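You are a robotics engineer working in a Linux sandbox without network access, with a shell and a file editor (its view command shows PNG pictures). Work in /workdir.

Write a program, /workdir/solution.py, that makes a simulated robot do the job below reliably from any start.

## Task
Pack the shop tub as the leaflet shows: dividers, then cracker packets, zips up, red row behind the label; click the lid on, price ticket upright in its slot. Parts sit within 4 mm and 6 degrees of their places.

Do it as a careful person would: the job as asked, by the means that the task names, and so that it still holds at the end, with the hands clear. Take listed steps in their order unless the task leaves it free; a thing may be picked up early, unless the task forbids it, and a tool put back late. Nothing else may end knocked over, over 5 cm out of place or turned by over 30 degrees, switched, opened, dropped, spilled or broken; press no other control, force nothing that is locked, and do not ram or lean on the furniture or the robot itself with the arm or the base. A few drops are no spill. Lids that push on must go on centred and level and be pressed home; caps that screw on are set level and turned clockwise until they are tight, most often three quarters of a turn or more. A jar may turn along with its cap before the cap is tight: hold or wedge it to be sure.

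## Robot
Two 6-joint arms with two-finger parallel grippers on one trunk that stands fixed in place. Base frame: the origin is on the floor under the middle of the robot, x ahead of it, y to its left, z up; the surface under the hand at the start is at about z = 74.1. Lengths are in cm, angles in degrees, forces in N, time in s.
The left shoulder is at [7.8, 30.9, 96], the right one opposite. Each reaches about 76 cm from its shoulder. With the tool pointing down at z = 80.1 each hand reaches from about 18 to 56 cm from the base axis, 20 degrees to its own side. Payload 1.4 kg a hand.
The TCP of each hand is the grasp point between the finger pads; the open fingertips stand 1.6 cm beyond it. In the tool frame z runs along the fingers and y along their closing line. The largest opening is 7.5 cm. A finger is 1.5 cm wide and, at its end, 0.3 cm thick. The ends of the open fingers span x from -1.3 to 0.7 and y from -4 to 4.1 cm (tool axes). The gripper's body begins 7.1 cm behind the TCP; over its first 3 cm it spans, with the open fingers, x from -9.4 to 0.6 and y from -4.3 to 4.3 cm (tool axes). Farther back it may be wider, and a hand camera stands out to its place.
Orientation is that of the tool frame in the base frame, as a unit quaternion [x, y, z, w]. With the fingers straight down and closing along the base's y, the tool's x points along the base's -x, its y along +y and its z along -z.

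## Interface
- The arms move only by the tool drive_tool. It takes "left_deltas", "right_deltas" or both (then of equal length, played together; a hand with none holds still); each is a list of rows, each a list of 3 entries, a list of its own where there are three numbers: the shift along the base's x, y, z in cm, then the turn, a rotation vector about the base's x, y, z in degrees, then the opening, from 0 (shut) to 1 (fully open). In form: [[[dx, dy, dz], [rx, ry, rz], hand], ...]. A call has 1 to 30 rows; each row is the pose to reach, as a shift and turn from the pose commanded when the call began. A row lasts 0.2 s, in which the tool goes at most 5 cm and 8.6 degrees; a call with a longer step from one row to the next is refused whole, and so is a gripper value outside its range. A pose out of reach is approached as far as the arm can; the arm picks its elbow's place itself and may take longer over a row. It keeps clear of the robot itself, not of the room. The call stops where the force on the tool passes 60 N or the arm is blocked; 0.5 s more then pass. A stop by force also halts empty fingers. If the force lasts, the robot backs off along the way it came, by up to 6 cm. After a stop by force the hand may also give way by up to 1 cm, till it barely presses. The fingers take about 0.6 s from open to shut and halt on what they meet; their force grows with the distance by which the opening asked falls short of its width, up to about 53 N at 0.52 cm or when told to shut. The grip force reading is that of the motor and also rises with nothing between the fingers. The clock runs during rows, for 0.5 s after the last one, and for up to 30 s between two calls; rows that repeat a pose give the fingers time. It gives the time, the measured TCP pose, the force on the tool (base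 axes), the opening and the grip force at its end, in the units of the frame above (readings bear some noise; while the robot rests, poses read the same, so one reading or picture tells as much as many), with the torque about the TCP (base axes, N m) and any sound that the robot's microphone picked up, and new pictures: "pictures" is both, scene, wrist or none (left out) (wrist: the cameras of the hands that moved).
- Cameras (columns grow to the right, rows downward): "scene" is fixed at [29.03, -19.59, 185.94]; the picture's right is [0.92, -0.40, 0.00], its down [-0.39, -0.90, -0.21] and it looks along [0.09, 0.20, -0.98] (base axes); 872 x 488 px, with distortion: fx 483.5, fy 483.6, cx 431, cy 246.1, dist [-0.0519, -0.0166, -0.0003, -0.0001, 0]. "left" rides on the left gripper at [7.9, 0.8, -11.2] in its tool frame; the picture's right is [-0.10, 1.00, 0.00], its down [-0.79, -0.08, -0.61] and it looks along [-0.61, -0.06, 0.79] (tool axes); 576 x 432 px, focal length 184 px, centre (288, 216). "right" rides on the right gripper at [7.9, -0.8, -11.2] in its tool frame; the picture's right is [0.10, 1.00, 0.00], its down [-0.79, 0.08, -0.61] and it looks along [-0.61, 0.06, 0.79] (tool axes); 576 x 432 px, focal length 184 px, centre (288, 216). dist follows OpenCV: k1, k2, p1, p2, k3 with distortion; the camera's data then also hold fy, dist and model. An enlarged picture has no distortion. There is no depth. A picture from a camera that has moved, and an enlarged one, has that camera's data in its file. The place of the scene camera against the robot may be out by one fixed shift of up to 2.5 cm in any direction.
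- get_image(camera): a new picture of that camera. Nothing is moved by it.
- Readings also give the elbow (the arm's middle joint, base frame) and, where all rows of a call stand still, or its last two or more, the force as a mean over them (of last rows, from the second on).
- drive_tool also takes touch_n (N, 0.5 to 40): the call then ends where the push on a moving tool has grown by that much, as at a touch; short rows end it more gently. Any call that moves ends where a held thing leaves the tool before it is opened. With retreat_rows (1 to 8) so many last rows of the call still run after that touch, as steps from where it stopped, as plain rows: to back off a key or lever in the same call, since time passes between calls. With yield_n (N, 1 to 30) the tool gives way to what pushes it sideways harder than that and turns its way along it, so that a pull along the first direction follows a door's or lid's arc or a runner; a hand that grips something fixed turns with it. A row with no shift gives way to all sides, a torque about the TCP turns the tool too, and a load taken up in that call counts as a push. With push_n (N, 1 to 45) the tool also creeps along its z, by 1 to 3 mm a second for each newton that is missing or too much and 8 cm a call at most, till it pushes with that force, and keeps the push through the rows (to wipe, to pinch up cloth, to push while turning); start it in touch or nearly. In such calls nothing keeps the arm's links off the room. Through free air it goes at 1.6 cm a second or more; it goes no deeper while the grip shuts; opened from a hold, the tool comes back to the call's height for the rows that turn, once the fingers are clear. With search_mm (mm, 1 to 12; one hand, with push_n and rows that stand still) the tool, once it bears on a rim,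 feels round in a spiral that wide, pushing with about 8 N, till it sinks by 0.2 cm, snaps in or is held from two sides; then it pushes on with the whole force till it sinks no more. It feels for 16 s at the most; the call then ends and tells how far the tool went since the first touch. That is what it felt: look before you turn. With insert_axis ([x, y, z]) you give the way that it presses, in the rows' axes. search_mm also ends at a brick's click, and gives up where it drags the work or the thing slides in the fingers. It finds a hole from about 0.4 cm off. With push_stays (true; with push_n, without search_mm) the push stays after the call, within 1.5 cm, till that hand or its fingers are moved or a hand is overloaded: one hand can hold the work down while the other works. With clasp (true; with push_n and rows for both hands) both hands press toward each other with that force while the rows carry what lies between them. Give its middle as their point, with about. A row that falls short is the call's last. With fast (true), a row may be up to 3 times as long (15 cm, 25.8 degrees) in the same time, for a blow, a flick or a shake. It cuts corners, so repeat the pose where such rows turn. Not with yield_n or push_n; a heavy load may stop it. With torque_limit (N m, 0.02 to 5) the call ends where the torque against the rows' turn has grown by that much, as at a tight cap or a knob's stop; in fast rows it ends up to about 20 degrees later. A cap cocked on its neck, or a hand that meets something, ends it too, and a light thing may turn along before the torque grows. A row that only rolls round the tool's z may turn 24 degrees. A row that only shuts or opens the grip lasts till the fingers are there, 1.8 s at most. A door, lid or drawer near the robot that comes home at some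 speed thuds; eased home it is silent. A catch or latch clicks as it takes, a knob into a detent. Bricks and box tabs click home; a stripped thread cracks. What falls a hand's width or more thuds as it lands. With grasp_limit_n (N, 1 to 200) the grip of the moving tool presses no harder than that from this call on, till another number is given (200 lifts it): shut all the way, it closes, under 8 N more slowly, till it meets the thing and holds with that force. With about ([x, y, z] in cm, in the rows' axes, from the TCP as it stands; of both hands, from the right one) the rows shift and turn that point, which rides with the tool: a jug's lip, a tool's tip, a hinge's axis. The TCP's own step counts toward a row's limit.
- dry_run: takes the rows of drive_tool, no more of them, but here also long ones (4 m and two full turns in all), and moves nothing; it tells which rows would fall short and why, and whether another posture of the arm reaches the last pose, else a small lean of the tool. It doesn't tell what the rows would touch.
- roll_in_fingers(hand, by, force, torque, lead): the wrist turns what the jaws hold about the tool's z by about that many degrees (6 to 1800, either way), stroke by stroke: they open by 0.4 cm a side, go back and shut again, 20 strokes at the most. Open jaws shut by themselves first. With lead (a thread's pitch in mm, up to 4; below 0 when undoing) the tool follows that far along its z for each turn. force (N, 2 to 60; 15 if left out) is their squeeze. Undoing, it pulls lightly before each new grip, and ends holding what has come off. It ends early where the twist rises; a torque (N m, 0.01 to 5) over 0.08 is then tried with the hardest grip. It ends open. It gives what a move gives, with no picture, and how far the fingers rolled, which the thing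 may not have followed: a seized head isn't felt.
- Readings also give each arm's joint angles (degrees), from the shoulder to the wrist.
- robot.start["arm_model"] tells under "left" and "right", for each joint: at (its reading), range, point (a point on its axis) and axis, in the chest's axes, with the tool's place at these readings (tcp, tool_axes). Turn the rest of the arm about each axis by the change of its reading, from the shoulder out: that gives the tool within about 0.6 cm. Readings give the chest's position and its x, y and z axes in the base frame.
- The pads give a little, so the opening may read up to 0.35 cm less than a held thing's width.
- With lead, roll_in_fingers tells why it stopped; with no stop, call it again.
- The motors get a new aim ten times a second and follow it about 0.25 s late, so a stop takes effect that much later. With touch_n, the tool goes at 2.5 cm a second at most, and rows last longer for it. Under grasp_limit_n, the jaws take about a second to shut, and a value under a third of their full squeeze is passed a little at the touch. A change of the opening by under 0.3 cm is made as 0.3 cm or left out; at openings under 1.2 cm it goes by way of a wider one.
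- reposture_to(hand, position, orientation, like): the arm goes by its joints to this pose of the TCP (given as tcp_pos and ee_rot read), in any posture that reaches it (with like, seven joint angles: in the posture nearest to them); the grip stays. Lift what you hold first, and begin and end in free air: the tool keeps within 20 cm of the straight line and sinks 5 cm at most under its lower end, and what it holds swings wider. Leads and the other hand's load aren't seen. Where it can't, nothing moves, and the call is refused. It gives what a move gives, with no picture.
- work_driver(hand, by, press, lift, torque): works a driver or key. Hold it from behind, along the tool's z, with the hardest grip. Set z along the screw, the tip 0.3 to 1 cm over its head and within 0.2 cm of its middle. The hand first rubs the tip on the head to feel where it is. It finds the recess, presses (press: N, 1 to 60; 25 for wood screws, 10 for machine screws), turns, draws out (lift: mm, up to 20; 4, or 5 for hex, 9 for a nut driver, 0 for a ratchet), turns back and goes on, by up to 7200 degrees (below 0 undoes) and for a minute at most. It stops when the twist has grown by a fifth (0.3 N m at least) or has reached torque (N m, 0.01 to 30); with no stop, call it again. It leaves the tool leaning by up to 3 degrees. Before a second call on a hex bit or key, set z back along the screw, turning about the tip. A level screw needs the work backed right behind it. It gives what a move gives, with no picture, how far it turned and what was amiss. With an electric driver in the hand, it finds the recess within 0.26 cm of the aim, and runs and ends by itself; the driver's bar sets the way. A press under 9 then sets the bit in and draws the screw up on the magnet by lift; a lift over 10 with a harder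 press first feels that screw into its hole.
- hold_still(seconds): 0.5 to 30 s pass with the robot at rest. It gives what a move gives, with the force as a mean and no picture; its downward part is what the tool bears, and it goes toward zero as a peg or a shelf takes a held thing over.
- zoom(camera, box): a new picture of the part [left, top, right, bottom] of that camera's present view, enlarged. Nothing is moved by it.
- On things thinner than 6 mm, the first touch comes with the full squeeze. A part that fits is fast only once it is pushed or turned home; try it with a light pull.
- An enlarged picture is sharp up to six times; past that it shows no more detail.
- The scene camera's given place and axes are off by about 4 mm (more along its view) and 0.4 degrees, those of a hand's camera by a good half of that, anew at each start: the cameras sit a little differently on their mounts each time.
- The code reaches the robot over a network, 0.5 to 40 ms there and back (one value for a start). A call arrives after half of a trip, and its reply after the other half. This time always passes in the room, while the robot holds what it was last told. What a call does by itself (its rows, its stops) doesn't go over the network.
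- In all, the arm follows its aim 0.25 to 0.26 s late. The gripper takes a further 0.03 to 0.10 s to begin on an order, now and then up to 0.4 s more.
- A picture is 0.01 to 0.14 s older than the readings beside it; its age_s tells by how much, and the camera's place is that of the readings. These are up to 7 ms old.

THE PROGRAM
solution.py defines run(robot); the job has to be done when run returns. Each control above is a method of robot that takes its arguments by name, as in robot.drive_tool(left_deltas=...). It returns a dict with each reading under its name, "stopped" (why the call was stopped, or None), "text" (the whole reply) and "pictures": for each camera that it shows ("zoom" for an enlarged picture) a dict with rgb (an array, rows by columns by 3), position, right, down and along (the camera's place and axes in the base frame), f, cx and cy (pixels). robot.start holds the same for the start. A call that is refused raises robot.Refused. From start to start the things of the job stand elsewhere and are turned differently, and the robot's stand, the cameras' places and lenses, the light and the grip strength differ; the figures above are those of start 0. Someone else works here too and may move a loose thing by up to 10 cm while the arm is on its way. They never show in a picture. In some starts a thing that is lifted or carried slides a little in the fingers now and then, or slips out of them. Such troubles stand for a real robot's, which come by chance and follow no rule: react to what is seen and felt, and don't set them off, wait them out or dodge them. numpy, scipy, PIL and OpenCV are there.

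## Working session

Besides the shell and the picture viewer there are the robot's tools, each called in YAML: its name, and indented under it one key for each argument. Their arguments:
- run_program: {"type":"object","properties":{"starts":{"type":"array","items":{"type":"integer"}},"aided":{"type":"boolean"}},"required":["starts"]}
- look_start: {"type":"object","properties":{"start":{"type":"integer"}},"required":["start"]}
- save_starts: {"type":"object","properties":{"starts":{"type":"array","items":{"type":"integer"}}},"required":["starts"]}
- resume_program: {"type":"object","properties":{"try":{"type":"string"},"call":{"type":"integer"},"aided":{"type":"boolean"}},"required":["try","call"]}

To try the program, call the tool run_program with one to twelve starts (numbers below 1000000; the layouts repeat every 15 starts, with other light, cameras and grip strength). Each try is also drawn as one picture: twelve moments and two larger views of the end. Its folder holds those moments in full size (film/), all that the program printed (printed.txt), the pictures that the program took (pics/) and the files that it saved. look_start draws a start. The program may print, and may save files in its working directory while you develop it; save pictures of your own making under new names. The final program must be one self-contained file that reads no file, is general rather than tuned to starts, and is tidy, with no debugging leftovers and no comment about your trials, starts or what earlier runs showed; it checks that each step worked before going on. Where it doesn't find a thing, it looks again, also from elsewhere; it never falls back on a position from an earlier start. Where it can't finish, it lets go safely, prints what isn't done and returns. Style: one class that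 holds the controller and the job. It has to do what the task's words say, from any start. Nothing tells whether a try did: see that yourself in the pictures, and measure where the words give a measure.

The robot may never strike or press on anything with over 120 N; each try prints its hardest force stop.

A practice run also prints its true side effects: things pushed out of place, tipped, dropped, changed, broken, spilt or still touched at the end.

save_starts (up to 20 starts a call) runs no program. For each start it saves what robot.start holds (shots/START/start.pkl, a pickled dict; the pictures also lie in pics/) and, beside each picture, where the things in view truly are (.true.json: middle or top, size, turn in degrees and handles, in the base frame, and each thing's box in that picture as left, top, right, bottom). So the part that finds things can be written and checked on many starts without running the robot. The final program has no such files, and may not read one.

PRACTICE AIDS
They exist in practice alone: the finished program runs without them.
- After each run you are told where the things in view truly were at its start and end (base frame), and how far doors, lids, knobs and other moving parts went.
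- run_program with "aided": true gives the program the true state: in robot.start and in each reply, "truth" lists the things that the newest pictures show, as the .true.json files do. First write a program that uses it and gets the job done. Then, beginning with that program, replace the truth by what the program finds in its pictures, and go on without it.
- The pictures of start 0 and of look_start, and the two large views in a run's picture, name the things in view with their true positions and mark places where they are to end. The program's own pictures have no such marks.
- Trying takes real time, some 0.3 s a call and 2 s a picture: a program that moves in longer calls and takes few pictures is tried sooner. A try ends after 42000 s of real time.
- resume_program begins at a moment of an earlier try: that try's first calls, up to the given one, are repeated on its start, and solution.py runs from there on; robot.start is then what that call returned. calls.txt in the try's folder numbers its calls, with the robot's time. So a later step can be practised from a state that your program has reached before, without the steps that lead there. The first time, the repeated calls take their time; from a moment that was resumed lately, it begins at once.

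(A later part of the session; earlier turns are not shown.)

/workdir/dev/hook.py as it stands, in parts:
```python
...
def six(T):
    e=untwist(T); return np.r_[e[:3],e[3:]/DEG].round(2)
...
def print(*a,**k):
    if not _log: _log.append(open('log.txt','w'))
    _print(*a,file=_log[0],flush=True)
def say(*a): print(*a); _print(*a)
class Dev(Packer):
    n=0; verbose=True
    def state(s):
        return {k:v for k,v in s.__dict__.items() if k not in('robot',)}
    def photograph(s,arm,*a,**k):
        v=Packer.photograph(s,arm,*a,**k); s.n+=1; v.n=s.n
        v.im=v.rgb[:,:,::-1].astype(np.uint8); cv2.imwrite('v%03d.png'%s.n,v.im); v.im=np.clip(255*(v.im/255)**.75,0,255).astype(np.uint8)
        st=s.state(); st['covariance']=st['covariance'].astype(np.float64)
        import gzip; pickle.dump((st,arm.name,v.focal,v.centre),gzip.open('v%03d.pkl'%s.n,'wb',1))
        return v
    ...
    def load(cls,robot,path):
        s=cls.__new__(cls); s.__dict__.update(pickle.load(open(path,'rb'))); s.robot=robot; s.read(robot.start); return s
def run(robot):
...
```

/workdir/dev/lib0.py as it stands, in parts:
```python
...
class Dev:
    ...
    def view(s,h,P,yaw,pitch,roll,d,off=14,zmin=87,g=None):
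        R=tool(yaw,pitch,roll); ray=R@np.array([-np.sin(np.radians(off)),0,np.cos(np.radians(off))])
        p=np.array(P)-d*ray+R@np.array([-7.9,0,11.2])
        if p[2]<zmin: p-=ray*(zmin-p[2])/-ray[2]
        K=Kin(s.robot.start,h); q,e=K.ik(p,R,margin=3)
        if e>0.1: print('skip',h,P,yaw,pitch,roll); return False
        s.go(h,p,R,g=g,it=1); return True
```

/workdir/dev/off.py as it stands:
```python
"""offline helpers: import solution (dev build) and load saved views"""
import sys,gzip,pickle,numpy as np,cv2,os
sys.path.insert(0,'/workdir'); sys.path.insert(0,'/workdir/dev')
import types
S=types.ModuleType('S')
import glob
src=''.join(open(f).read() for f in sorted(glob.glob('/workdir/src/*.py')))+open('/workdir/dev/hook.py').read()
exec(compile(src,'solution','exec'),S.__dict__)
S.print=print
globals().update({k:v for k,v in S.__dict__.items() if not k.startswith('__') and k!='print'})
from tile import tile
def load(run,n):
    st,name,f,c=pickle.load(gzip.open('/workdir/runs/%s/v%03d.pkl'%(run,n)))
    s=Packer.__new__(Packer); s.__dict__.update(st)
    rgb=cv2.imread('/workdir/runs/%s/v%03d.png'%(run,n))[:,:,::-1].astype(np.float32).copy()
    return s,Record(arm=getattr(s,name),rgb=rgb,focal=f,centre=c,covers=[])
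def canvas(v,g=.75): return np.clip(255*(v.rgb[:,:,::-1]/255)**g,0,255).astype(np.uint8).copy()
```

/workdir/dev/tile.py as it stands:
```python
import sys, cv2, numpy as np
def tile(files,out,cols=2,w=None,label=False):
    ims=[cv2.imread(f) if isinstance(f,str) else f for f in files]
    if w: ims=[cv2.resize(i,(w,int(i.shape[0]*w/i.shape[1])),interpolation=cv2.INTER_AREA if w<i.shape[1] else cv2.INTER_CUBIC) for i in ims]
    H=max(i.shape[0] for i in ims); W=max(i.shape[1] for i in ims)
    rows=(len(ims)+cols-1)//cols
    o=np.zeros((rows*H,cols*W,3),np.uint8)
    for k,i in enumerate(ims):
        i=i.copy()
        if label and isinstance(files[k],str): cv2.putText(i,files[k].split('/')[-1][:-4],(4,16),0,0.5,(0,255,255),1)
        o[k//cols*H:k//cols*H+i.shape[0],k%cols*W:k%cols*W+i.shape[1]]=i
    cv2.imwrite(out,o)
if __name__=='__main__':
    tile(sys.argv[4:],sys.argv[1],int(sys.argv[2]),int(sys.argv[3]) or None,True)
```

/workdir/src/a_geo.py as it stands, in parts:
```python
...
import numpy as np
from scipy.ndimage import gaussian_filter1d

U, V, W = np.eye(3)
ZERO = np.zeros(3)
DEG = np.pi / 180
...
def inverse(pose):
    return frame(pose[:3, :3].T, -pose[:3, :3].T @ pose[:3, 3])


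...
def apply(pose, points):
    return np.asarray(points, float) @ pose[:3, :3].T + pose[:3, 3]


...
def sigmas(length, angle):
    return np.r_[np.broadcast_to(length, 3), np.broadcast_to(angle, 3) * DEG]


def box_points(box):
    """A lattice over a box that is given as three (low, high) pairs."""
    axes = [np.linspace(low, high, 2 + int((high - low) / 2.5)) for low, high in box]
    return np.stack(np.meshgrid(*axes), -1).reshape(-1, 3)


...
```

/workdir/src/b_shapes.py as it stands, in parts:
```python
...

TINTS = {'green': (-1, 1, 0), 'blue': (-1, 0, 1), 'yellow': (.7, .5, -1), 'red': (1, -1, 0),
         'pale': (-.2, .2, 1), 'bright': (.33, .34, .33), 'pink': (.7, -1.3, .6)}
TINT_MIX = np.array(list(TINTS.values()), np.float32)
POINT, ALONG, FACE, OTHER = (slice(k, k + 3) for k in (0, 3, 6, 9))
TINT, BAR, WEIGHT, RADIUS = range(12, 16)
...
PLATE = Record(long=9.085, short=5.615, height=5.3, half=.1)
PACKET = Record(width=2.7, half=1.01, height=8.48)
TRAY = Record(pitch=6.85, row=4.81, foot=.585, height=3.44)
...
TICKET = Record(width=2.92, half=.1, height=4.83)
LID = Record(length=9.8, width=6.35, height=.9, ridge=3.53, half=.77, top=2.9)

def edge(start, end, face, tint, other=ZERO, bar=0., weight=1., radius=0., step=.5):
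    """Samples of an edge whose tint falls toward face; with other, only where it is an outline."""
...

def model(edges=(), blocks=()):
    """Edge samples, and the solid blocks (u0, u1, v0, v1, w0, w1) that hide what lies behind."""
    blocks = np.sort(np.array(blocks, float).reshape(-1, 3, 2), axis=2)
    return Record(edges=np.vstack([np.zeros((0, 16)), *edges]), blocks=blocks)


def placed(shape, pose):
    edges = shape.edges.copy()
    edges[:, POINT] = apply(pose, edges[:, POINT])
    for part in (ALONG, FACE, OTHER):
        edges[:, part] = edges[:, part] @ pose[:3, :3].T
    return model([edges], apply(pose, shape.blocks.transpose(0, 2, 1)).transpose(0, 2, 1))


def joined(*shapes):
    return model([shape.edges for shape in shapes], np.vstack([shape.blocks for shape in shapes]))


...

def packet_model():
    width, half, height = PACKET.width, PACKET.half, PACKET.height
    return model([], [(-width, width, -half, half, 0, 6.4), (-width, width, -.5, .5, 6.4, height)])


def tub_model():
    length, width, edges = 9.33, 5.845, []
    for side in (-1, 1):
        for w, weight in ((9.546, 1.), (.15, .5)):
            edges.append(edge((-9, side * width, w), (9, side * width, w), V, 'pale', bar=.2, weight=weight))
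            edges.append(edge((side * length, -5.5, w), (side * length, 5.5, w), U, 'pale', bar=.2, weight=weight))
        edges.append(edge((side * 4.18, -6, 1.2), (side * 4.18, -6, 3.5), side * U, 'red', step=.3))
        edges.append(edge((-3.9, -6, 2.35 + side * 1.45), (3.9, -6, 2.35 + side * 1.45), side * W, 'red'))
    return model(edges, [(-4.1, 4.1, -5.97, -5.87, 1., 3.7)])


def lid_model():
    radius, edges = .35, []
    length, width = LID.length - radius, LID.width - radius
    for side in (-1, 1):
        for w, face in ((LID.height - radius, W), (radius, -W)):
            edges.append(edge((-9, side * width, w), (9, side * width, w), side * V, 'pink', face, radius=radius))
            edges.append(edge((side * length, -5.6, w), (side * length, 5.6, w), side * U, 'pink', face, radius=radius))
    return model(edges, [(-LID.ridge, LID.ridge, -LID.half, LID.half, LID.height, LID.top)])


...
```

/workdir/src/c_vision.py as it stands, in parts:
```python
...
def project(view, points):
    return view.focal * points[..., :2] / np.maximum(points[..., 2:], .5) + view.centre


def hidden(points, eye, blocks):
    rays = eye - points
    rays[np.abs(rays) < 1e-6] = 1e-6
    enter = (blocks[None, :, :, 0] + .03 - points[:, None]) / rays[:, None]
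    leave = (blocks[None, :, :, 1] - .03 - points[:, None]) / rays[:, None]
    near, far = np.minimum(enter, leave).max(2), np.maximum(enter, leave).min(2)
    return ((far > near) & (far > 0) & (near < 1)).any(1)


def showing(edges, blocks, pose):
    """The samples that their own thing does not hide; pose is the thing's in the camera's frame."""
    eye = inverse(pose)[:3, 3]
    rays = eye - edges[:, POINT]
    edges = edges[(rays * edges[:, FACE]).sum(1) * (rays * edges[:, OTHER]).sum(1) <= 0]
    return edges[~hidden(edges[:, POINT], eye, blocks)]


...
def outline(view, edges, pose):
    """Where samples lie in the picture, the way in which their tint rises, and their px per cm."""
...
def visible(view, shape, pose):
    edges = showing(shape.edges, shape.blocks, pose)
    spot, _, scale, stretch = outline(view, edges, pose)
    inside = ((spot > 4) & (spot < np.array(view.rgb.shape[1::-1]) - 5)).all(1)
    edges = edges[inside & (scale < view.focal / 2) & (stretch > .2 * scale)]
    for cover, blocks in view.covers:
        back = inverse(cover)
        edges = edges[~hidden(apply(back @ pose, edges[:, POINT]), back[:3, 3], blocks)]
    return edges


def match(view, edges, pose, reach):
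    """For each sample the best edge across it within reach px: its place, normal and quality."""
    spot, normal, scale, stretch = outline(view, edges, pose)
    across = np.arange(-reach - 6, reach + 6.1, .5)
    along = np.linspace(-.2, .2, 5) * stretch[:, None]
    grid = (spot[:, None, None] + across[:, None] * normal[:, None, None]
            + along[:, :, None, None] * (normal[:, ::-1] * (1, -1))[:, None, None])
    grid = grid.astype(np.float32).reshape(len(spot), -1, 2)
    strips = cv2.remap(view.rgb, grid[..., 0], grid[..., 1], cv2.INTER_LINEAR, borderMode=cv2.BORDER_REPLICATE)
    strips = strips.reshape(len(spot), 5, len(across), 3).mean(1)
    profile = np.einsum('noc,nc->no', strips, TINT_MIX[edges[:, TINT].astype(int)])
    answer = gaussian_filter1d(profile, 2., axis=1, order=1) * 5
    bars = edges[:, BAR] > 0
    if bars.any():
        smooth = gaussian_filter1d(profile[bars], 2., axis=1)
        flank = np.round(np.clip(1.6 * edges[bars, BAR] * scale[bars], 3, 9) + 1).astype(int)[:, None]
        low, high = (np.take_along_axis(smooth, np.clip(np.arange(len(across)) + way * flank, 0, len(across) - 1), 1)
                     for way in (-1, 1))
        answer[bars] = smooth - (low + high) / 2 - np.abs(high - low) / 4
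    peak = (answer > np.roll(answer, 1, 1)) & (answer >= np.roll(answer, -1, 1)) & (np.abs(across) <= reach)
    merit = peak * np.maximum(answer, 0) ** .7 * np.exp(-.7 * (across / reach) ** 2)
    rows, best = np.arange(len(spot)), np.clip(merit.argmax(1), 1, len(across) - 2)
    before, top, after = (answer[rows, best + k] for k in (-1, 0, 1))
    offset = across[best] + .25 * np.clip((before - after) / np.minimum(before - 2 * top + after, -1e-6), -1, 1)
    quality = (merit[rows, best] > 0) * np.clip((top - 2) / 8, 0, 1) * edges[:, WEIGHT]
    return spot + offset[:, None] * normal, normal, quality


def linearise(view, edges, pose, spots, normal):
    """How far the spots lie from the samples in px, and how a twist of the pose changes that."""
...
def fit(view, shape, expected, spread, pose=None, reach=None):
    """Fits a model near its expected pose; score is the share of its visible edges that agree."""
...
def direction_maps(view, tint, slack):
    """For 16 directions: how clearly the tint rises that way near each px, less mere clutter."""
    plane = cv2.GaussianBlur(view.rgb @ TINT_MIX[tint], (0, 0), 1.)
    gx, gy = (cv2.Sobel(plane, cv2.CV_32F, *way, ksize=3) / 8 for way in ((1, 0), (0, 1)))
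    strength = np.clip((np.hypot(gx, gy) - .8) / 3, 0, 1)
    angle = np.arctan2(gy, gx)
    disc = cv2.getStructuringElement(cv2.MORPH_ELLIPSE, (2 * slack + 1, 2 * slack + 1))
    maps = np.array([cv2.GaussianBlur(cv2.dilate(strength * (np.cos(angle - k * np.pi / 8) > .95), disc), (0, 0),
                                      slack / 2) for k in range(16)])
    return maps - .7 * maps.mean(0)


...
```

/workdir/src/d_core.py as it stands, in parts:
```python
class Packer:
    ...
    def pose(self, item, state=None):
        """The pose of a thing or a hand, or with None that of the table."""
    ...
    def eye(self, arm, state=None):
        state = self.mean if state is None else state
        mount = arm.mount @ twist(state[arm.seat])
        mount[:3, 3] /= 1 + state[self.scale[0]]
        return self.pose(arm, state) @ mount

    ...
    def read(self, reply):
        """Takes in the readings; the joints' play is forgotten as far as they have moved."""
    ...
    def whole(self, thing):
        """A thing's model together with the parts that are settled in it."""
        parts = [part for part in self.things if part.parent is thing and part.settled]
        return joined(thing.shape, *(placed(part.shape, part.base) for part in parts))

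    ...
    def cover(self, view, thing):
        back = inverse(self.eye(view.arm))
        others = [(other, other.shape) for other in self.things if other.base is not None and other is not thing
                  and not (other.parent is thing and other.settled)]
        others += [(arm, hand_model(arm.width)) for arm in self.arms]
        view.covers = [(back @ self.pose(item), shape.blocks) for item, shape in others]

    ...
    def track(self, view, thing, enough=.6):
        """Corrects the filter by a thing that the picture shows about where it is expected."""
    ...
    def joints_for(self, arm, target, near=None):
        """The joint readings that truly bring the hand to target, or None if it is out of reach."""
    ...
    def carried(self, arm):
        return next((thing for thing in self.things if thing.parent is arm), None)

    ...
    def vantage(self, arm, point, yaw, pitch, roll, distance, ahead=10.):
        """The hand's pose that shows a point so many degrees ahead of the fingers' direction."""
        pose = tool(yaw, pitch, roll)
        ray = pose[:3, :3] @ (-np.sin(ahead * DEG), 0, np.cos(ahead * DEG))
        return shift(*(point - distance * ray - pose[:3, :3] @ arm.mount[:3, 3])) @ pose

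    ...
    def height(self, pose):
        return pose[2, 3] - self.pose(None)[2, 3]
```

View /workdir/pics/t1.png

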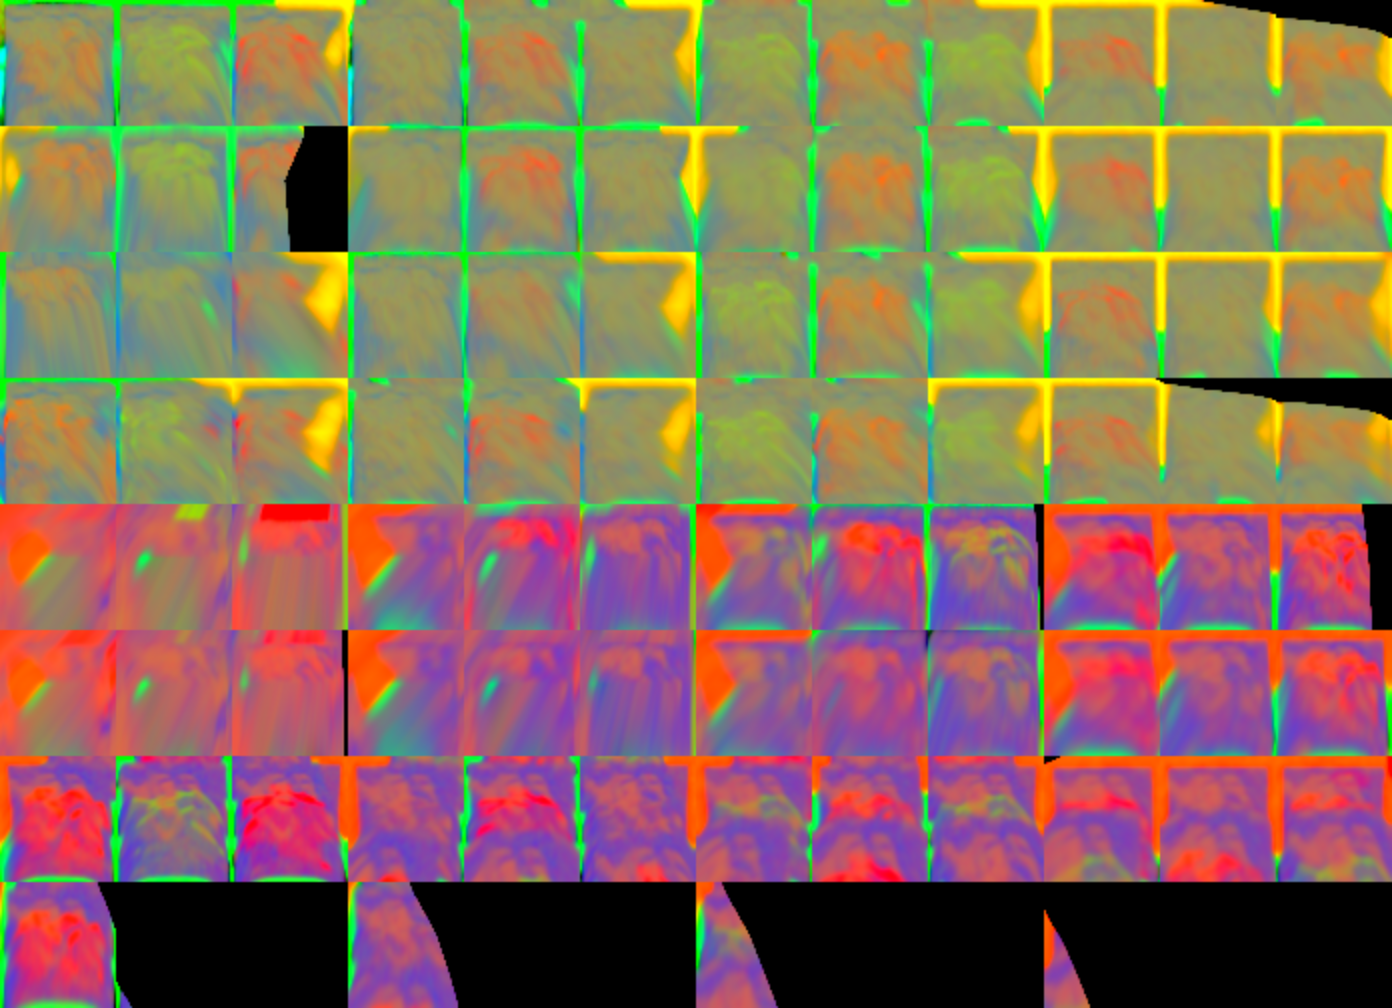

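```bash
cd /workdir/runs/013_start0 && grep -n "v[01][0-9][0-9]\|^w\|grasp" log.txt | cut -c1-100 | head -30; ls v*.png | tr '\n' ' '; cd /workdir/dev; cat > t3.py <<'EOF'
from off import *
import glob
for f in sorted(glob.glob('/workdir/runs/013_start0/v*.pkl')):
    n=int(f[-7:-4]); s,v=load('013_start0',n); p=s.carried(s.right)
    if p is not None: print(n,v.arm.name,round(v.focal),round(s.height(s.pose(p)),1),end=' | ')
EOF
python3 t3.py
```

```text
3:  v086 r track tray ok sc 0.85 n 118 sur 1.6 d [ 0.16 -0.22 -0.18 -0.26 -0.05 -0.14] f 308
6:t235.4 r [ 48.68 -36.49  83.58] err [ 0.1  -0.06  0.19  0.02 -0.43 -0.11] w 0.05 F [-1.9 -0.3  5. 
15:  v091 l track tub ok sc 0.84 n 153 sur 2.1 d [ 0.01  0.1  -0.17 -0.14  0.    0.19] f 632
16:  v092 r track tub ok sc 0.81 n 86 sur 3.2 d [-0.38 -0.12  0.25  0.11  0.4   0.35] f 316
20:  v093 l track tub ok sc 0.85 n 156 sur 0.9 d [ 0.06  0.02 -0.03 -0.03 -0.01  0.03] f 780
21:  v094 r track tub ok sc 0.83 n 82 sur 1.4 d [ 0.03  0.13  0.11  0.05  0.11 -0.12] f 260
25:  v095 l track tub ok sc 0.83 n 131 sur 0.3 d [ 0.02  0.01 -0.   -0.01  0.    0.01] f 780
26:  v096 r track tub ok sc 0.80 n 73 sur 1.8 d [-0.07 -0.12  0.08 -0.06  0.15  0.05] f 195
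31:  v097 l track tub ok sc 0.84 n 155 sur 0.2 d [ 0.01  0.   -0.   -0.01  0.    0.  ] f 780
32:  v098 r track tub ok sc 0.85 n 94 sur 1.1 d [-0.09  0.03  0.14  0.1   0.15  0.09] f 265
35:  v099 r track tray ok sc 0.76 n 195 sur 2.0 d [ 0.04 -0.17 -0.22 -0.29  0.03 -0.07] f 340
38:t284.1 r [ 49.84 -28.29  83.61] err [-0.01 -0.02 -0.03  0.06  0.1  -0.  ] w 0.12 F [ 0.8 -1.   4.
43:  v100 l track tub ok sc 0.86 n 159 sur 0.1 d [ 0.01  0.   -0.   -0.    0.    0.  ] f 603
44:  v101 r track tub ok sc 0.86 n 108 sur 1.0 d [ 0.08  0.09  0.03 -0.    0.09 -0.11] f 324
48:  v102 l track tub ok sc 0.85 n 160 sur 0.1 d [ 0.    0.   -0.    0.    0.    0.01] f 737
49:  v103 r track tub ok sc 0.87 n 115 sur 0.8 d [-0.06 -0.01  0.05 -0.02  0.21  0.  ] f 324
53:  v104 l track tub ok sc 0.84 n 151 sur 0.0 d [ 0.  0. -0. -0.  0.  0.] f 780
54:  v105 r track tub ok sc 0.79 n 106 sur 1.9 d [-0.13 -0.12  0.04 -0.07  0.21  0.13] f 276
59:  v106 l track tub ok sc 0.85 n 164 sur 0.0 d [ 0.  0.  0. -0.  0.  0.] f 780
60:  v107 r track tub ok sc 0.83 n 125 sur 1.1 d [-0.18 -0.04  0.01 -0.    0.18  0.16] f 332
63:  v108 r track tray ok sc 0.92 n 272 sur 3.2 d [-0.08  0.42 -0.01  0.4  -0.05  0.16] f 474
66:t316.8 r [ 55.15 -17.92  83.66] err [ 0.18  0.01  0.2   0.11 -0.74 -0.18] w 0.07 F [ 0.1 -0.1  5.
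71:  v109 l track tub ok sc 0.84 n 161 sur 0.0 d [ 0. -0. -0. -0.  0.  0.] f 603
72:  v110 r track tub ok sc 0.99 n 109 sur 0.6 d [ 0.03 -0.12 -0.08 -0.14 -0.03  0.15] f 442
76:  v111 l track tub ok sc 0.84 n 158 sur 0.0 d [ 0. -0. -0. -0.  0.  0.] f 698
77:  v112 r track tub ok sc 0.98 n 97 sur 0.2 d [-0.01 -0.06 -0.05 -0.07 -0.03  0.07] f 428
81:  v113 l track tub ok sc 0.85 n 158 sur 0.0 d [ 0.  0.  0. -0.  0.  0.] f 780
82:  v114 r track tub ok sc 0.85 n 72 sur 1.0 d [-0.09 -0.11 -0.   -0.11  0.14  0.08] f 390
87:  v115 l track tub ok sc 0.86 n 169 sur 0.1 d [ 0.  0.  0. -0. -0.  0.] f 780
88:  v116 r track tub ok sc 0.80 n 107 sur 0.1 d [ 0.02  0.03  0.01  0.05 -0.01 -0.03] f 428
v086.png v087.png v088.png v089.png v090.png v091.png v092.png v093.png v094.png v095.png v096.png v097.png v098.png v099.png v100.png v101.png v102.png v103.png v104.png v105.png v106.png v107.png v108.png v109.png v110.png v111.png v112.png v113.png v114.png v115.png v116.png v117.png v118.png v119.png v120.png v121.png v122.png v123.png v124.png v125.png 87 left 1105 14.0 | 88 left 1105 14.0 | 89 left 1105 14.0 | 90 left 1105 14.1 | 91 left 632 10.8 | 92 right 316 10.8 | 93 left 780 6.7 | 94 right 260 6.7 | 95 left 780 0.7 | 96 right 195 0.7 | 100 left 603 10.9 | 101 right 324 10.9 | 102 left 737 6.6 | 103 right 324 6.6 | 104 left 780 0.6 | 105 right 276 0.6 | 109 left 603 10.8 | 110 right 442 10.8 | 111 left 698 6.5 | 112 right 428 6.5 | 113 left 780 0.7 | 114 right 390 0.7 | 118 left 632 10.8 | 119 right 324 10.8 | 120 left 780 6.5 | 121 right 265 6.5 | 122 left 780 0.7 | 123 right 184 0.7 | 
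```

```bash
cd /workdir && python3 - <<'EOF'
import re
p='src/b_shapes.py'; t=open(p).read()
old=t[t.index('def packet_model'):t.index('def tub_model')]
new='''def packet_model():
    """A pillow: wherever its skin turns away from the eye, it shows bluer than what lies behind."""
    width, half, height = PACKET.width, PACKET.half, PACKET.height
    skin = [(end * u, side * v, w) for u, v, w in PACKET.skin for end in (-1, 1) for side in (-1, 1)]
    hull, edges = ConvexHull(skin), []
    for face, corners in enumerate(hull.simplices):
        for k, other in enumerate(hull.neighbors[face]):
            normals = hull.equations[[face, other], :3]
            if face < other and normals[0] @ normals[1] < .999:
                start, end = hull.points[np.delete(corners, k)]
                edges.append(edge(start, end, normals[0], 'blue', normals[1], step=.35))
    return Record(edges=np.vstack(edges), blocks=model([], [(-width, width, -half, half, 1, 6.4),
                                                          (-width, width, -.4, .4, 0, height)]).blocks)


'''
t=t.replace(old,new).replace("PACKET = Record(width=2.7, half=1.01, height=8.48)","PACKET = Record(width=2.7, half=1.01, height=8.48,\n                skin=[(2.7, .02, 8.48), (2.7, .02, 0), (1.6, .85, 6.2), (1.6, .85, 2.2), (0, 1.01, 5.5), (0, 1.01, 3.)])")
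open(p,'w').write(t)
p='src/a_geo.py'; t=open(p).read()
t=t.replace("from scipy.ndimage import gaussian_filter1d\n","from scipy.ndimage import gaussian_filter1d\nfrom scipy.optimize import linear_sum_assignment\nfrom scipy.spatial import ConvexHull\n"); open(p,'w').write(t)
EOF
cd dev; cat > t3.py <<'EOF'
from off import *
ims=[]
for n in (91,92,100,101,109,110,118,119):
    s,v=load('013_start0',n); p=s.carried(s.right); s.track(v,s.tub)
    sh=packet_model(); sh.blocks=sh.blocks[:0]; T=inverse(s.eye(v.arm))@s.pose(p); s.cover(v,p); v.covers=[c for c in v.covers[-2:]]
    x=project(v,apply(T,sh.edges[:,POINT])); lo=x.min(0)-25; hi=x.max(0)+25; k=560/(hi-lo).max()
    e=visible(v,sh,T); x,_,_,_=outline(v,e,T)
    im=cv2.warpAffine(canvas(v),np.array([[k,0,-k*lo[0]],[0,k,-k*lo[1]]]),(400,560),flags=cv2.INTER_CUBIC)
    for a in x: cv2.circle(im,tuple(((a-lo)*k).astype(int)),1,(0,0,255),-1)
    ims.append(im)
tile(ims,'/workdir/pics/t1.png',4,400)
EOF
python3 t3.py
```

```text
(no output)
```

View /workdir/pics/t1.png

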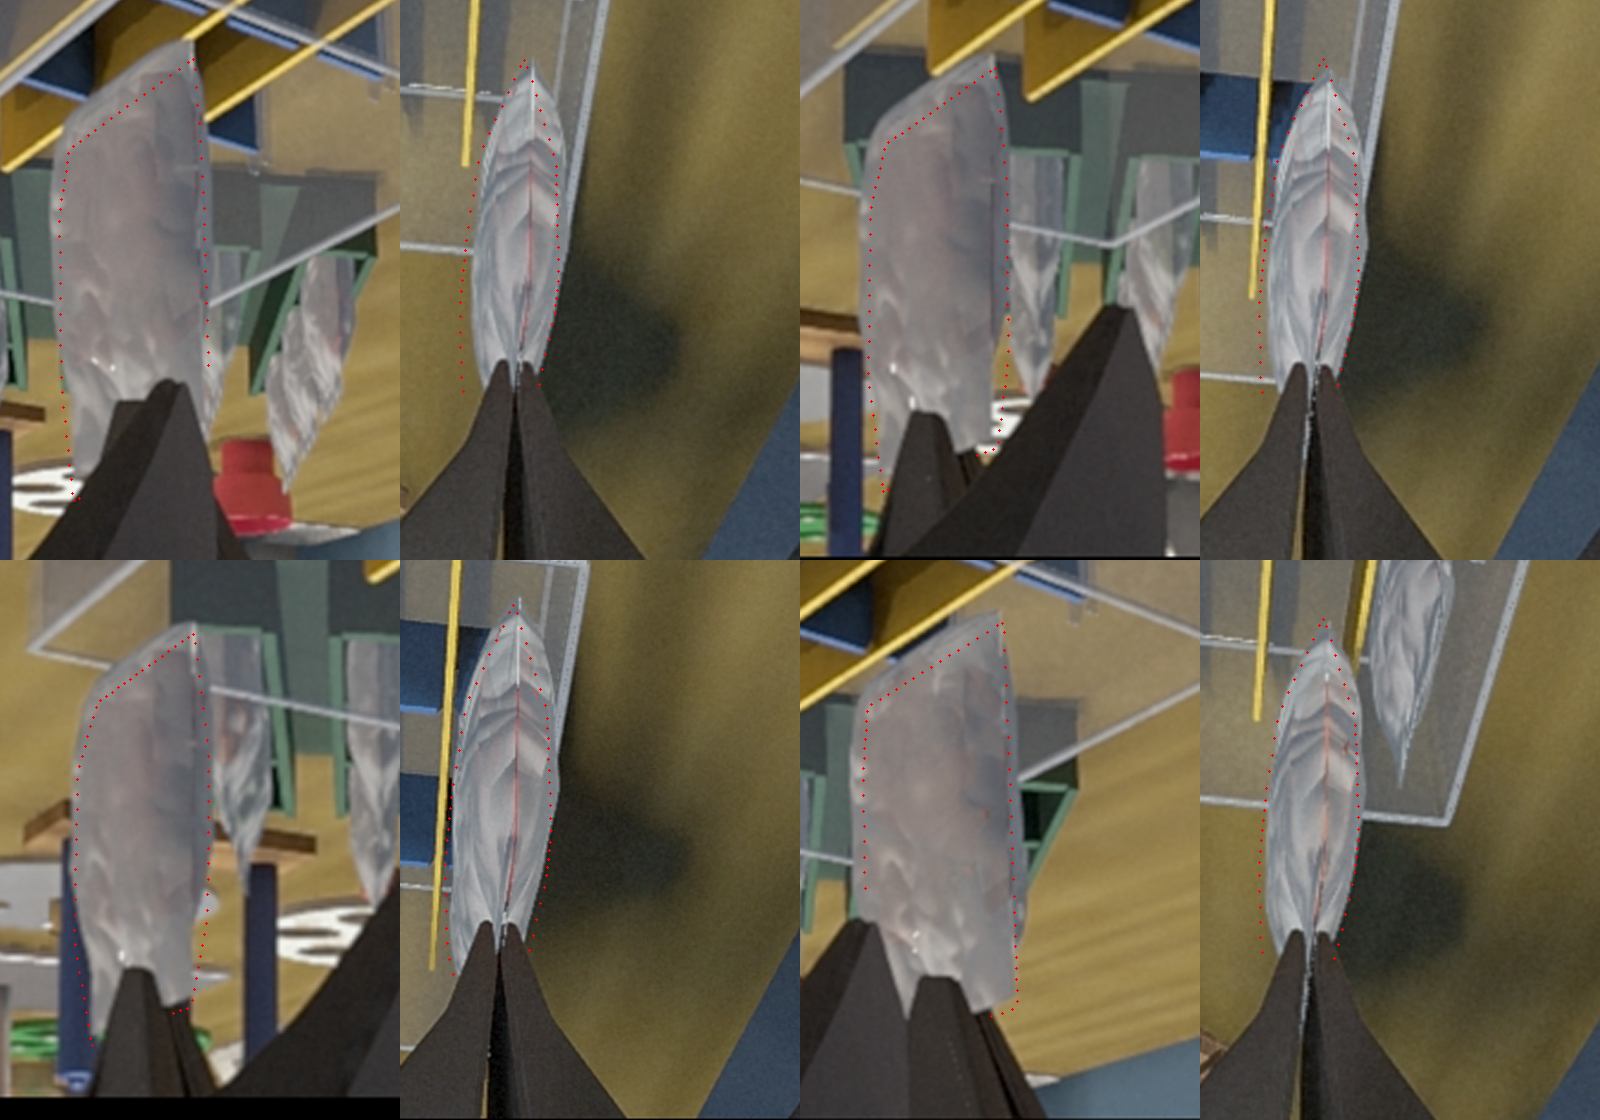

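```bash
cd /workdir/dev; cat > t4.py <<'EOF'
from off import *
import time
V_=[]
for n in (91,92,100,101,109,110,118,119,94,103,112):
    s,v=load('013_start0',n); p=s.carried(s.right); s.track(v,s.tub); s.cover(v,p); v.covers=v.covers[-2:]
    T=inverse(s.eye(v.arm))@s.pose(p); V_.append((v,T))
def skin(x): return [(x[0],.02,8.48),(x[1],.02,0),(x[2],x[3],0),(0,x[4],0),(x[5],x[6],x[7]),(x[8],x[9],x[10]),(0,x[11],x[12]),(0,x[13],x[14])]
def shape(x):
    S.PACKET.skin=skin(x); sh=packet_model(); sh.blocks=sh.blocks[:0]; return sh
x=np.array([2.65,2.7,1.5,.6,.75,1.7,.85,2.,1.4,.75,5.5,1.0,2.,1.,5.])
cov=np.diag(sigmas((.06,.06,.08),(.6,.5,.5))**2)
def poses(x):
    sh=shape(x); return [fit(v,sh,T,cov,None,5).pose for v,T in V_]
def score(x,P,w):
    sh=shape(x); tot=0
    for (v,_),T in zip(V_,P):
        e=visible(v,sh,T); y,n,q=match(v,e,T,5); m,_,sc=linearise(v,e,T,y,n); tot+=(q*np.exp(-(m/sc/w)**2)).mean()
    return tot/len(V_)
for step,w in ((.15,.15),(.1,.12),(.06,.1),(.04,.08),(.03,.08)):
    P=poses(x); b=score(x,P,w)
    for rep in range(2):
      for i in range(len(x)):
        for d in (1,-1):
            while True:
                y=x.copy(); y[i]+=d*step*(3 if i in(7,10,12,14) else 1); c=score(y,P,w)
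                if c>b+3e-4: x,b=y,c
                else: break
    print(round(b,3),x.round(2))
sh=shape(x); ims=[]
for (v,T0),T in list(zip(V_,poses(x)))[:8]:
    print(six(inverse(T0)@T),round(fit(v,sh,T0,cov,None,5).score,2))
    a=project(v,apply(T,sh.edges[:,POINT])); lo=a.min(0)-25; hi=a.max(0)+25; k=560/(hi-lo).max()
    e=visible(v,sh,T); a,_,_,_=outline(v,e,T)
    im=cv2.warpAffine(canvas(v),np.array([[k,0,-k*lo[0]],[0,k,-k*lo[1]]]),(400,560),flags=cv2.INTER_CUBIC)
    for c in a: cv2.circle(im,tuple(((c-lo)*k).astype(int)),1,(0,0,255),-1)
    ims.append(im)
tile(ims,'/workdir/pics/t1.png',4,330)
EOF
time python3 t4.py
```

```text
0.408 [2.8  2.7  1.35 0.75 0.75 2.15 0.7  1.1  1.4  0.75 5.5  1.   5.15 1.   5.  ]
0.361 [2.7  2.7  1.35 0.75 0.75 2.15 0.7  1.1  1.4  0.75 5.5  1.   5.45 1.   5.3 ]
0.32 [2.7  2.64 1.35 0.75 0.75 2.15 0.7  1.1  1.4  0.75 5.5  1.   5.45 1.   5.3 ]
0.276 [2.7  2.64 1.35 0.75 0.75 2.19 0.7  1.1  1.4  0.75 5.5  1.   5.45 1.   5.3 ]
0.277 [2.7  2.64 1.38 0.75 0.75 2.19 0.7  1.1  1.4  0.75 5.5  1.   5.45 1.   5.3 ]
[ 0.01 -0.01 -0.    0.14  0.05  0.01] 0.21
[ 0.01  0.02  0.01 -0.11  0.02 -0.03] 0.45
[-0.    0.01 -0.   -0.12 -0.04 -0.03] 0.21
[-0.01  0.02 -0.01 -0.19 -0.02  0.01] 0.38
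[-0.   -0.01  0.02 -0.02 -0.02 -0.01] 0.31
[-0.   -0.01 -0.    0.07 -0.    0.  ] 0.1
[-0.01  0.02 -0.01 -0.09 -0.05  0.03] 0.25
[-0.   -0.   -0.    0.   -0.01 -0.01] 0.6
real	0m7.071s
user	0m7.050s
sys	0m0.151s
```

View /workdir/pics/t1.png

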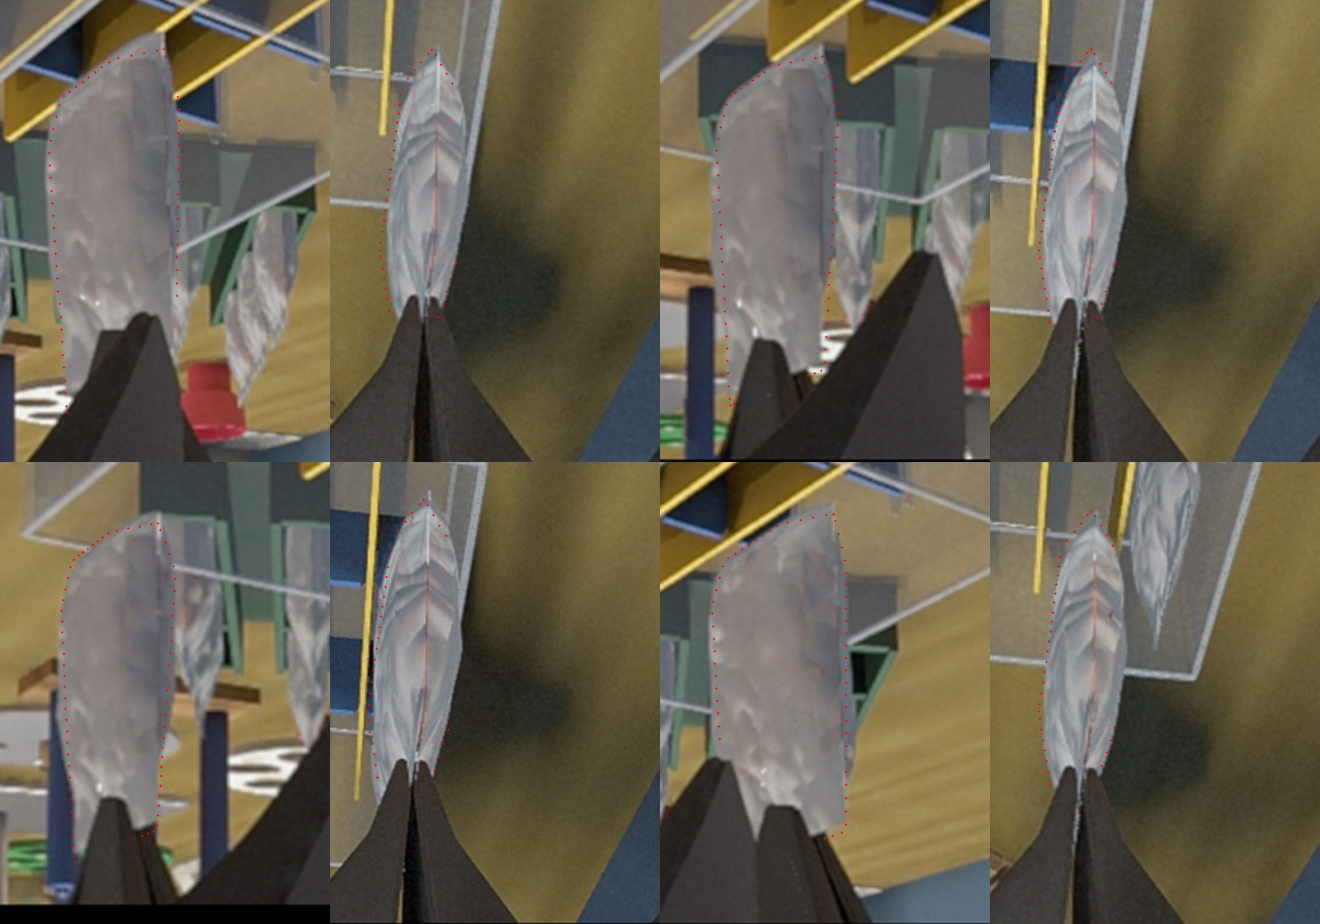

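```bash
cd /workdir/dev; cat > t3.py <<'EOF'
from off import *
s,v=load('013_start0',91)
print(s.left.limits.T, s.right.limits.T)
pt=np.array([37.5,-1,74+11.])
for arm in s.arms:
  for yaw in (0,10,20,30):
    row=[]
    for pitch in (35,45,55):
      for d in (26,30,34):
        T=s.vantage(arm,pt,-arm.side*yaw,pitch,0,d,2); j=s.joints_for(arm,T)
        row.append('.' if j is None else '%d/%d:(%.0f,%.0f,%.0f)q1=%.0f,q2=%.0f,q4=%.0f'%(pitch,d,*T[:3,3],*j[:3]))
    print(arm.name,yaw,*row)
EOF
python3 t3.py
```

```text
[[-145.  -85.   30.  -85.    5. -115.]
 [ 170.  115.  172.   85.  175.  115.]] [[-145.  -85.   30.  -85.    5. -115.]
 [ 170.  115.  172.   85.  175.  115.]]
left 0 35/26:(35,-2,101)q1=53,q2=20,q4=78 35/30:(32,-2,104)q1=56,q2=19,q4=73 35/34:(30,-2,108)q1=59,q2=18,q4=65 45/26:(32,-2,100)q1=60,q2=13,q4=93 45/30:(29,-2,103)q1=64,q2=11,q4=89 45/34:(26,-2,106)q1=69,q2=10,q4=83 55/26:(29,-2,99)q1=68,q2=8,q4=105 55/30:(26,-2,101)q1=73,q2=7,q4=101 55/34:(23,-2,104)q1=78,q2=7,q4=96
left 10 35/26:(35,-1,101)q1=52,q2=16,q4=84 35/30:(32,-1,104)q1=55,q2=13,q4=80 35/34:(30,-0,108)q1=57,q2=12,q4=75 45/26:(32,-1,100)q1=58,q2=6,q4=101 45/30:(29,-0,103)q1=62,q2=3,q4=99 45/34:(26,0,106)q1=66,q2=0,q4=95 55/26:(29,-0,99)q1=65,q2=-1,q4=116 55/30:(26,0,101)q1=70,q2=-4,q4=114 55/34:(23,1,104)q1=76,q2=-6,q4=110
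left 20 35/26:(35,-1,101)q1=50,q2=13,q4=89 35/30:(32,0,104)q1=52,q2=9,q4=86 35/34:(30,1,108)q1=55,q2=7,q4=82 45/26:(32,0,100)q1=55,q2=1,q4=107 45/30:(29,1,103)q1=58,q2=-4,q4=106 45/34:(27,2,106)q1=62,q2=-7,q4=103 55/26:(30,1,99)q1=61,q2=-8,q4=124 55/30:(26,2,101)q1=66,q2=-13,q4=123 55/34:(23,3,104)q1=71,q2=-18,q4=121
left 30 35/26:(35,-0,101)q1=48,q2=11,q4=92 35/30:(33,1,104)q1=50,q2=6,q4=90 35/34:(31,2,108)q1=51,q2=3,q4=86 45/26:(32,1,100)q1=52,q2=-2,q4=112 45/30:(30,3,103)q1=54,q2=-8,q4=111 45/34:(27,4,106)q1=56,q2=-13,q4=109 55/26:(30,2,99)q1=56,q2=-13,q4=130 55/30:(27,4,101)q1=59,q2=-20,q4=130 55/34:(24,6,104)q1=63,q2=-27,q4=128
right 0 35/26:(35,-0,101)q1=53,q2=15,q4=84 35/30:(32,-0,104)q1=56,q2=13,q4=79 35/34:(30,-0,108)q1=60,q2=13,q4=72 45/26:(32,-0,100)q1=61,q2=8,q4=98 45/30:(29,-0,103)q1=65,q2=6,q4=94 45/34:(26,-0,106)q1=70,q2=5,q4=88 55/26:(29,-0,99)q1=69,q2=4,q4=110 55/30:(26,-0,101)q1=74,q2=2,q4=106 55/34:(23,-0,104)q1=80,q2=2,q4=100
right 10 35/26:(35,-1,101)q1=52,q2=11,q4=90 35/30:(32,-1,104)q1=55,q2=8,q4=86 35/34:(30,-2,108)q1=58,q2=7,q4=81 45/26:(32,-1,100)q1=58,q2=2,q4=106 45/30:(29,-2,103)q1=62,q2=-2,q4=103 45/34:(26,-2,106)q1=67,q2=-4,q4=99 55/26:(29,-2,99)q1=66,q2=-5,q4=120 55/30:(26,-2,101)q1=71,q2=-9,q4=118 55/34:(23,-3,104)q1=78,q2=-11,q4=114
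right 20 35/26:(35,-1,101)q1=50,q2=8,q4=94 35/30:(32,-2,104)q1=52,q2=4,q4=91 35/34:(30,-3,108)q1=54,q2=2,q4=87 45/26:(32,-2,100)q1=55,q2=-3,q4=112 45/30:(29,-3,103)q1=59,q2=-8,q4=110 45/34:(27,-4,106)q1=62,q2=-12,q4=107 55/26:(30,-3,99)q1=61,q2=-13,q4=128 55/30:(26,-4,101)q1=67,q2=-18,q4=127 55/34:(23,-5,104)q1=73,q2=-23,q4=124
right 30 35/26:(35,-2,101)q1=48,q2=6,q4=97 35/30:(33,-3,104)q1=49,q2=2,q4=94 35/34:(31,-4,108)q1=51,q2=-2,q4=91 45/26:(32,-3,100)q1=51,q2=-7,q4=116 45/30:(30,-5,103)q1=53,q2=-13,q4=115 45/34:(27,-6,106)q1=56,q2=-18,q4=112 55/26:(30,-4,99)q1=55,q2=-18,q4=133 55/30:(27,-6,101)q1=59,q2=-26,q4=133 55/34:(24,-8,104)q1=64,q2=-32,q4=131
```

```bash
cd /workdir && python3 - <<'EOF'
p='src/b_shapes.py'; t=open(p).read()
t=t.replace("""TINTS = {'green': (-1, 1, 0), 'blue': (-1, 0, 1), 'yellow': (.7, .5, -1), 'red': (1, -1, 0),
         'pale': (-.2, .2, 1), 'bright': (.33, .34, .33), 'pink': (.7, -1.3, .6)}
""","""# A tint mixes red, green, blue, and the least and the greatest of the three.
TINTS = {'green': (-1, 1, 0, 0, 0), 'blue': (-1, 0, 1, 0, 0), 'yellow': (.7, .5, -1, 0, 0), 'red': (1, -1, 0, 0, 0),
         'pale': (-.2, .2, 1, 0, 0), 'bright': (.33, .34, .33, 0, 0), 'pink': (.7, -1.3, .6, 0, 0),
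         'grey': (0, 0, 0, 1.3, -1)}
""")
t=t.replace('''def model(edges=(), blocks=()):
    """Edge samples, and the solid blocks (u0, u1, v0, v1, w0, w1) that hide what lies behind."""
    blocks = np.sort(np.array(blocks, float).reshape(-1, 3, 2), axis=2)
    return Record(edges=np.vstack([np.zeros((0, 16)), *edges]), blocks=blocks)
''','''def model(edges=(), blocks=(), convex=False):
    """Edge samples, and the solid blocks (u0, u1, v0, v1, w0, w1) that hide what lies behind."""
    blocks = np.sort(np.array(blocks, float).reshape(-1, 3, 2), axis=2)
    return Record(edges=np.vstack([np.zeros((0, 16)), *edges]), blocks=blocks, inner=blocks[:0] if convex else blocks)
''')
t=t.replace("""    return Record(edges=np.vstack(edges), blocks=model([], [(-width, width, -half, half, 1, 6.4),
                                                          (-width, width, -.4, .4, 0, height)]).blocks)
""","""    return model(edges, [(-2.2, 2.2, -half, half, 0, 6.4), (-width, width, -.4, .4, 0, height)], True)
""").replace("normals[0], 'blue', normals[1]","normals[0], 'grey', normals[1]").replace("it shows bluer than","it shows greyer than")
t=t.replace("""    return model(edges, [(-LID.ridge, LID.ridge, -LID.half, LID.half, LID.height, LID.top)])
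""","""        edges.append(edge((-LID.slot + .3, side * LID.gap, LID.top), (LID.slot - .3, side * LID.gap, LID.top), -side * V,
                          'bright', weight=.5, step=.3))
    return model(edges, [(-LID.length, LID.length, -LID.width, LID.width, 0, LID.height),
                         (-LID.ridge, LID.ridge, -LID.half, LID.half, LID.height, LID.top)], True)
""").replace("half=.77, top=2.9)","half=.77, top=2.9, slot=3.1, gap=.2, seat=8.9, floor=1.2)")
open(p,'w').write(t)
p='src/c_vision.py'; t=open(p).read()
t=t.replace("showing(shape.edges, shape.blocks,","showing(shape.edges, shape.inner,")
t=t.replace("""    strips = strips.reshape(len(spot), 5, len(across), 3).mean(1)
""","""    strips = channels(strips.reshape(len(spot), 5, len(across), 3).mean(1))
""").replace("cv2.GaussianBlur(view.rgb @ TINT_MIX[tint]","cv2.GaussianBlur(channels(view.rgb) @ TINT_MIX[tint]")
t=t.replace("def hidden(","""def channels(rgb):
    return np.concatenate([rgb, rgb.min(-1, keepdims=True), rgb.max(-1, keepdims=True)], -1)


def hidden(""",1)
open(p,'w').write(t)
p='src/d_core.py'; t=open(p).read()
t=t.replace("""        return joined(thing.shape, *(placed(part.shape, part.base) for part in parts))""","""        return joined(thing.shape, *(placed(part.shape, part.base) for part in parts)) if parts else thing.shape""")
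open(p,'w').write(t)
p='dev/off.py'; t=open(p).read()
t=t.replace("    rgb=cv2.imread","    S.reshape(s)\n    rgb=cv2.imread"); open(p,'w').write(t)
p='dev/hook.py'; t=open(p).read()
t=t.replace("class Dev(Packer):","""def reshape(s):
    M={'tub':tub_model,'rack':rack_model,'tray':tray_model,'lid':lid_model,'ticket':ticket_model,'short divider':short_model,'long divider':long_model}; C={}
    for t in s.things:
        k=t.name if t.name in M else 'p'
        if k not in C: C[k]=M.get(k,packet_model)()
        t.shape=C[k]
class Dev(Packer):""").replace("s.robot=robot; s.read","s.robot=robot; reshape(s); s.read")
t=t.replace("st=s.state(); st['covariance']","st=s.state(); st['covariance']")
open(p,'w').write(t)
EOF
cd dev; cat > t3.py <<'EOF'
from off import *
ims=[]
def lines(im,v,T,A,k,lo,col):
    for a,b in A:
        x=(project(v,apply(T,np.array([a,b])))-lo)*k; cv2.line(im,tuple((x[0]*16).astype(int)),tuple((x[1]*16).astype(int)),col,1,cv2.LINE_AA,4)
def rect(a,b,w): return [((-a,-b,w),(a,-b,w)),((a,-b,w),(a,b,w)),((a,b,w),(-a,b,w)),((-a,b,w),(-a,-b,w))]
for run,n in (('014_start0',90),('014_start0',93),('014_start0',96),('015_start0',97),('015_start0',107),('015_start0',114),('015_start0',115),('015_start0',110)):
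    s,v=load(run,n); T=inverse(s.eye(v.arm))@s.pose(s.lid); s.cover(v,s.lid); v.covers=v.covers[-2:]
    sh=lid_model(); sh.edges=sh.edges[sh.edges[:,WEIGHT]==1]
    f=fit(v,sh,T,np.diag(sigmas(.5,3)**2)); T=f.pose; print(run,n,round(f.score,2))
    x=project(v,apply(T,box_points(np.array([(-3.6,3.6),(-1,1),(.9,2.9)])))); lo=x.min(0)-12; hi=x.max(0)+12; k=420/(hi-lo).max()
    im=cv2.warpAffine(canvas(v,.6),np.array([[k,0,-k*lo[0]],[0,k,-k*lo[1]]]),(420,420),flags=cv2.INTER_CUBIC)
    lines(im,v,T,rect(LID.ridge,LID.half,LID.top)+rect(LID.slot,LID.gap,LID.top),k,lo,(0,255,0)); lines(im,v,T,rect(LID.ridge,LID.half,LID.height),k,lo,(255,255,0))
    ims.append(im)
tile(ims,'/workdir/pics/t1.png',4,420)
EOF
python3 t3.py
```

```text
014_start0 90 0.91
014_start0 93 0.95
014_start0 96 0.82
015_start0 97 1.0
015_start0 107 1.0
015_start0 114 1.0
015_start0 115 0.91
015_start0 110 1.0
```

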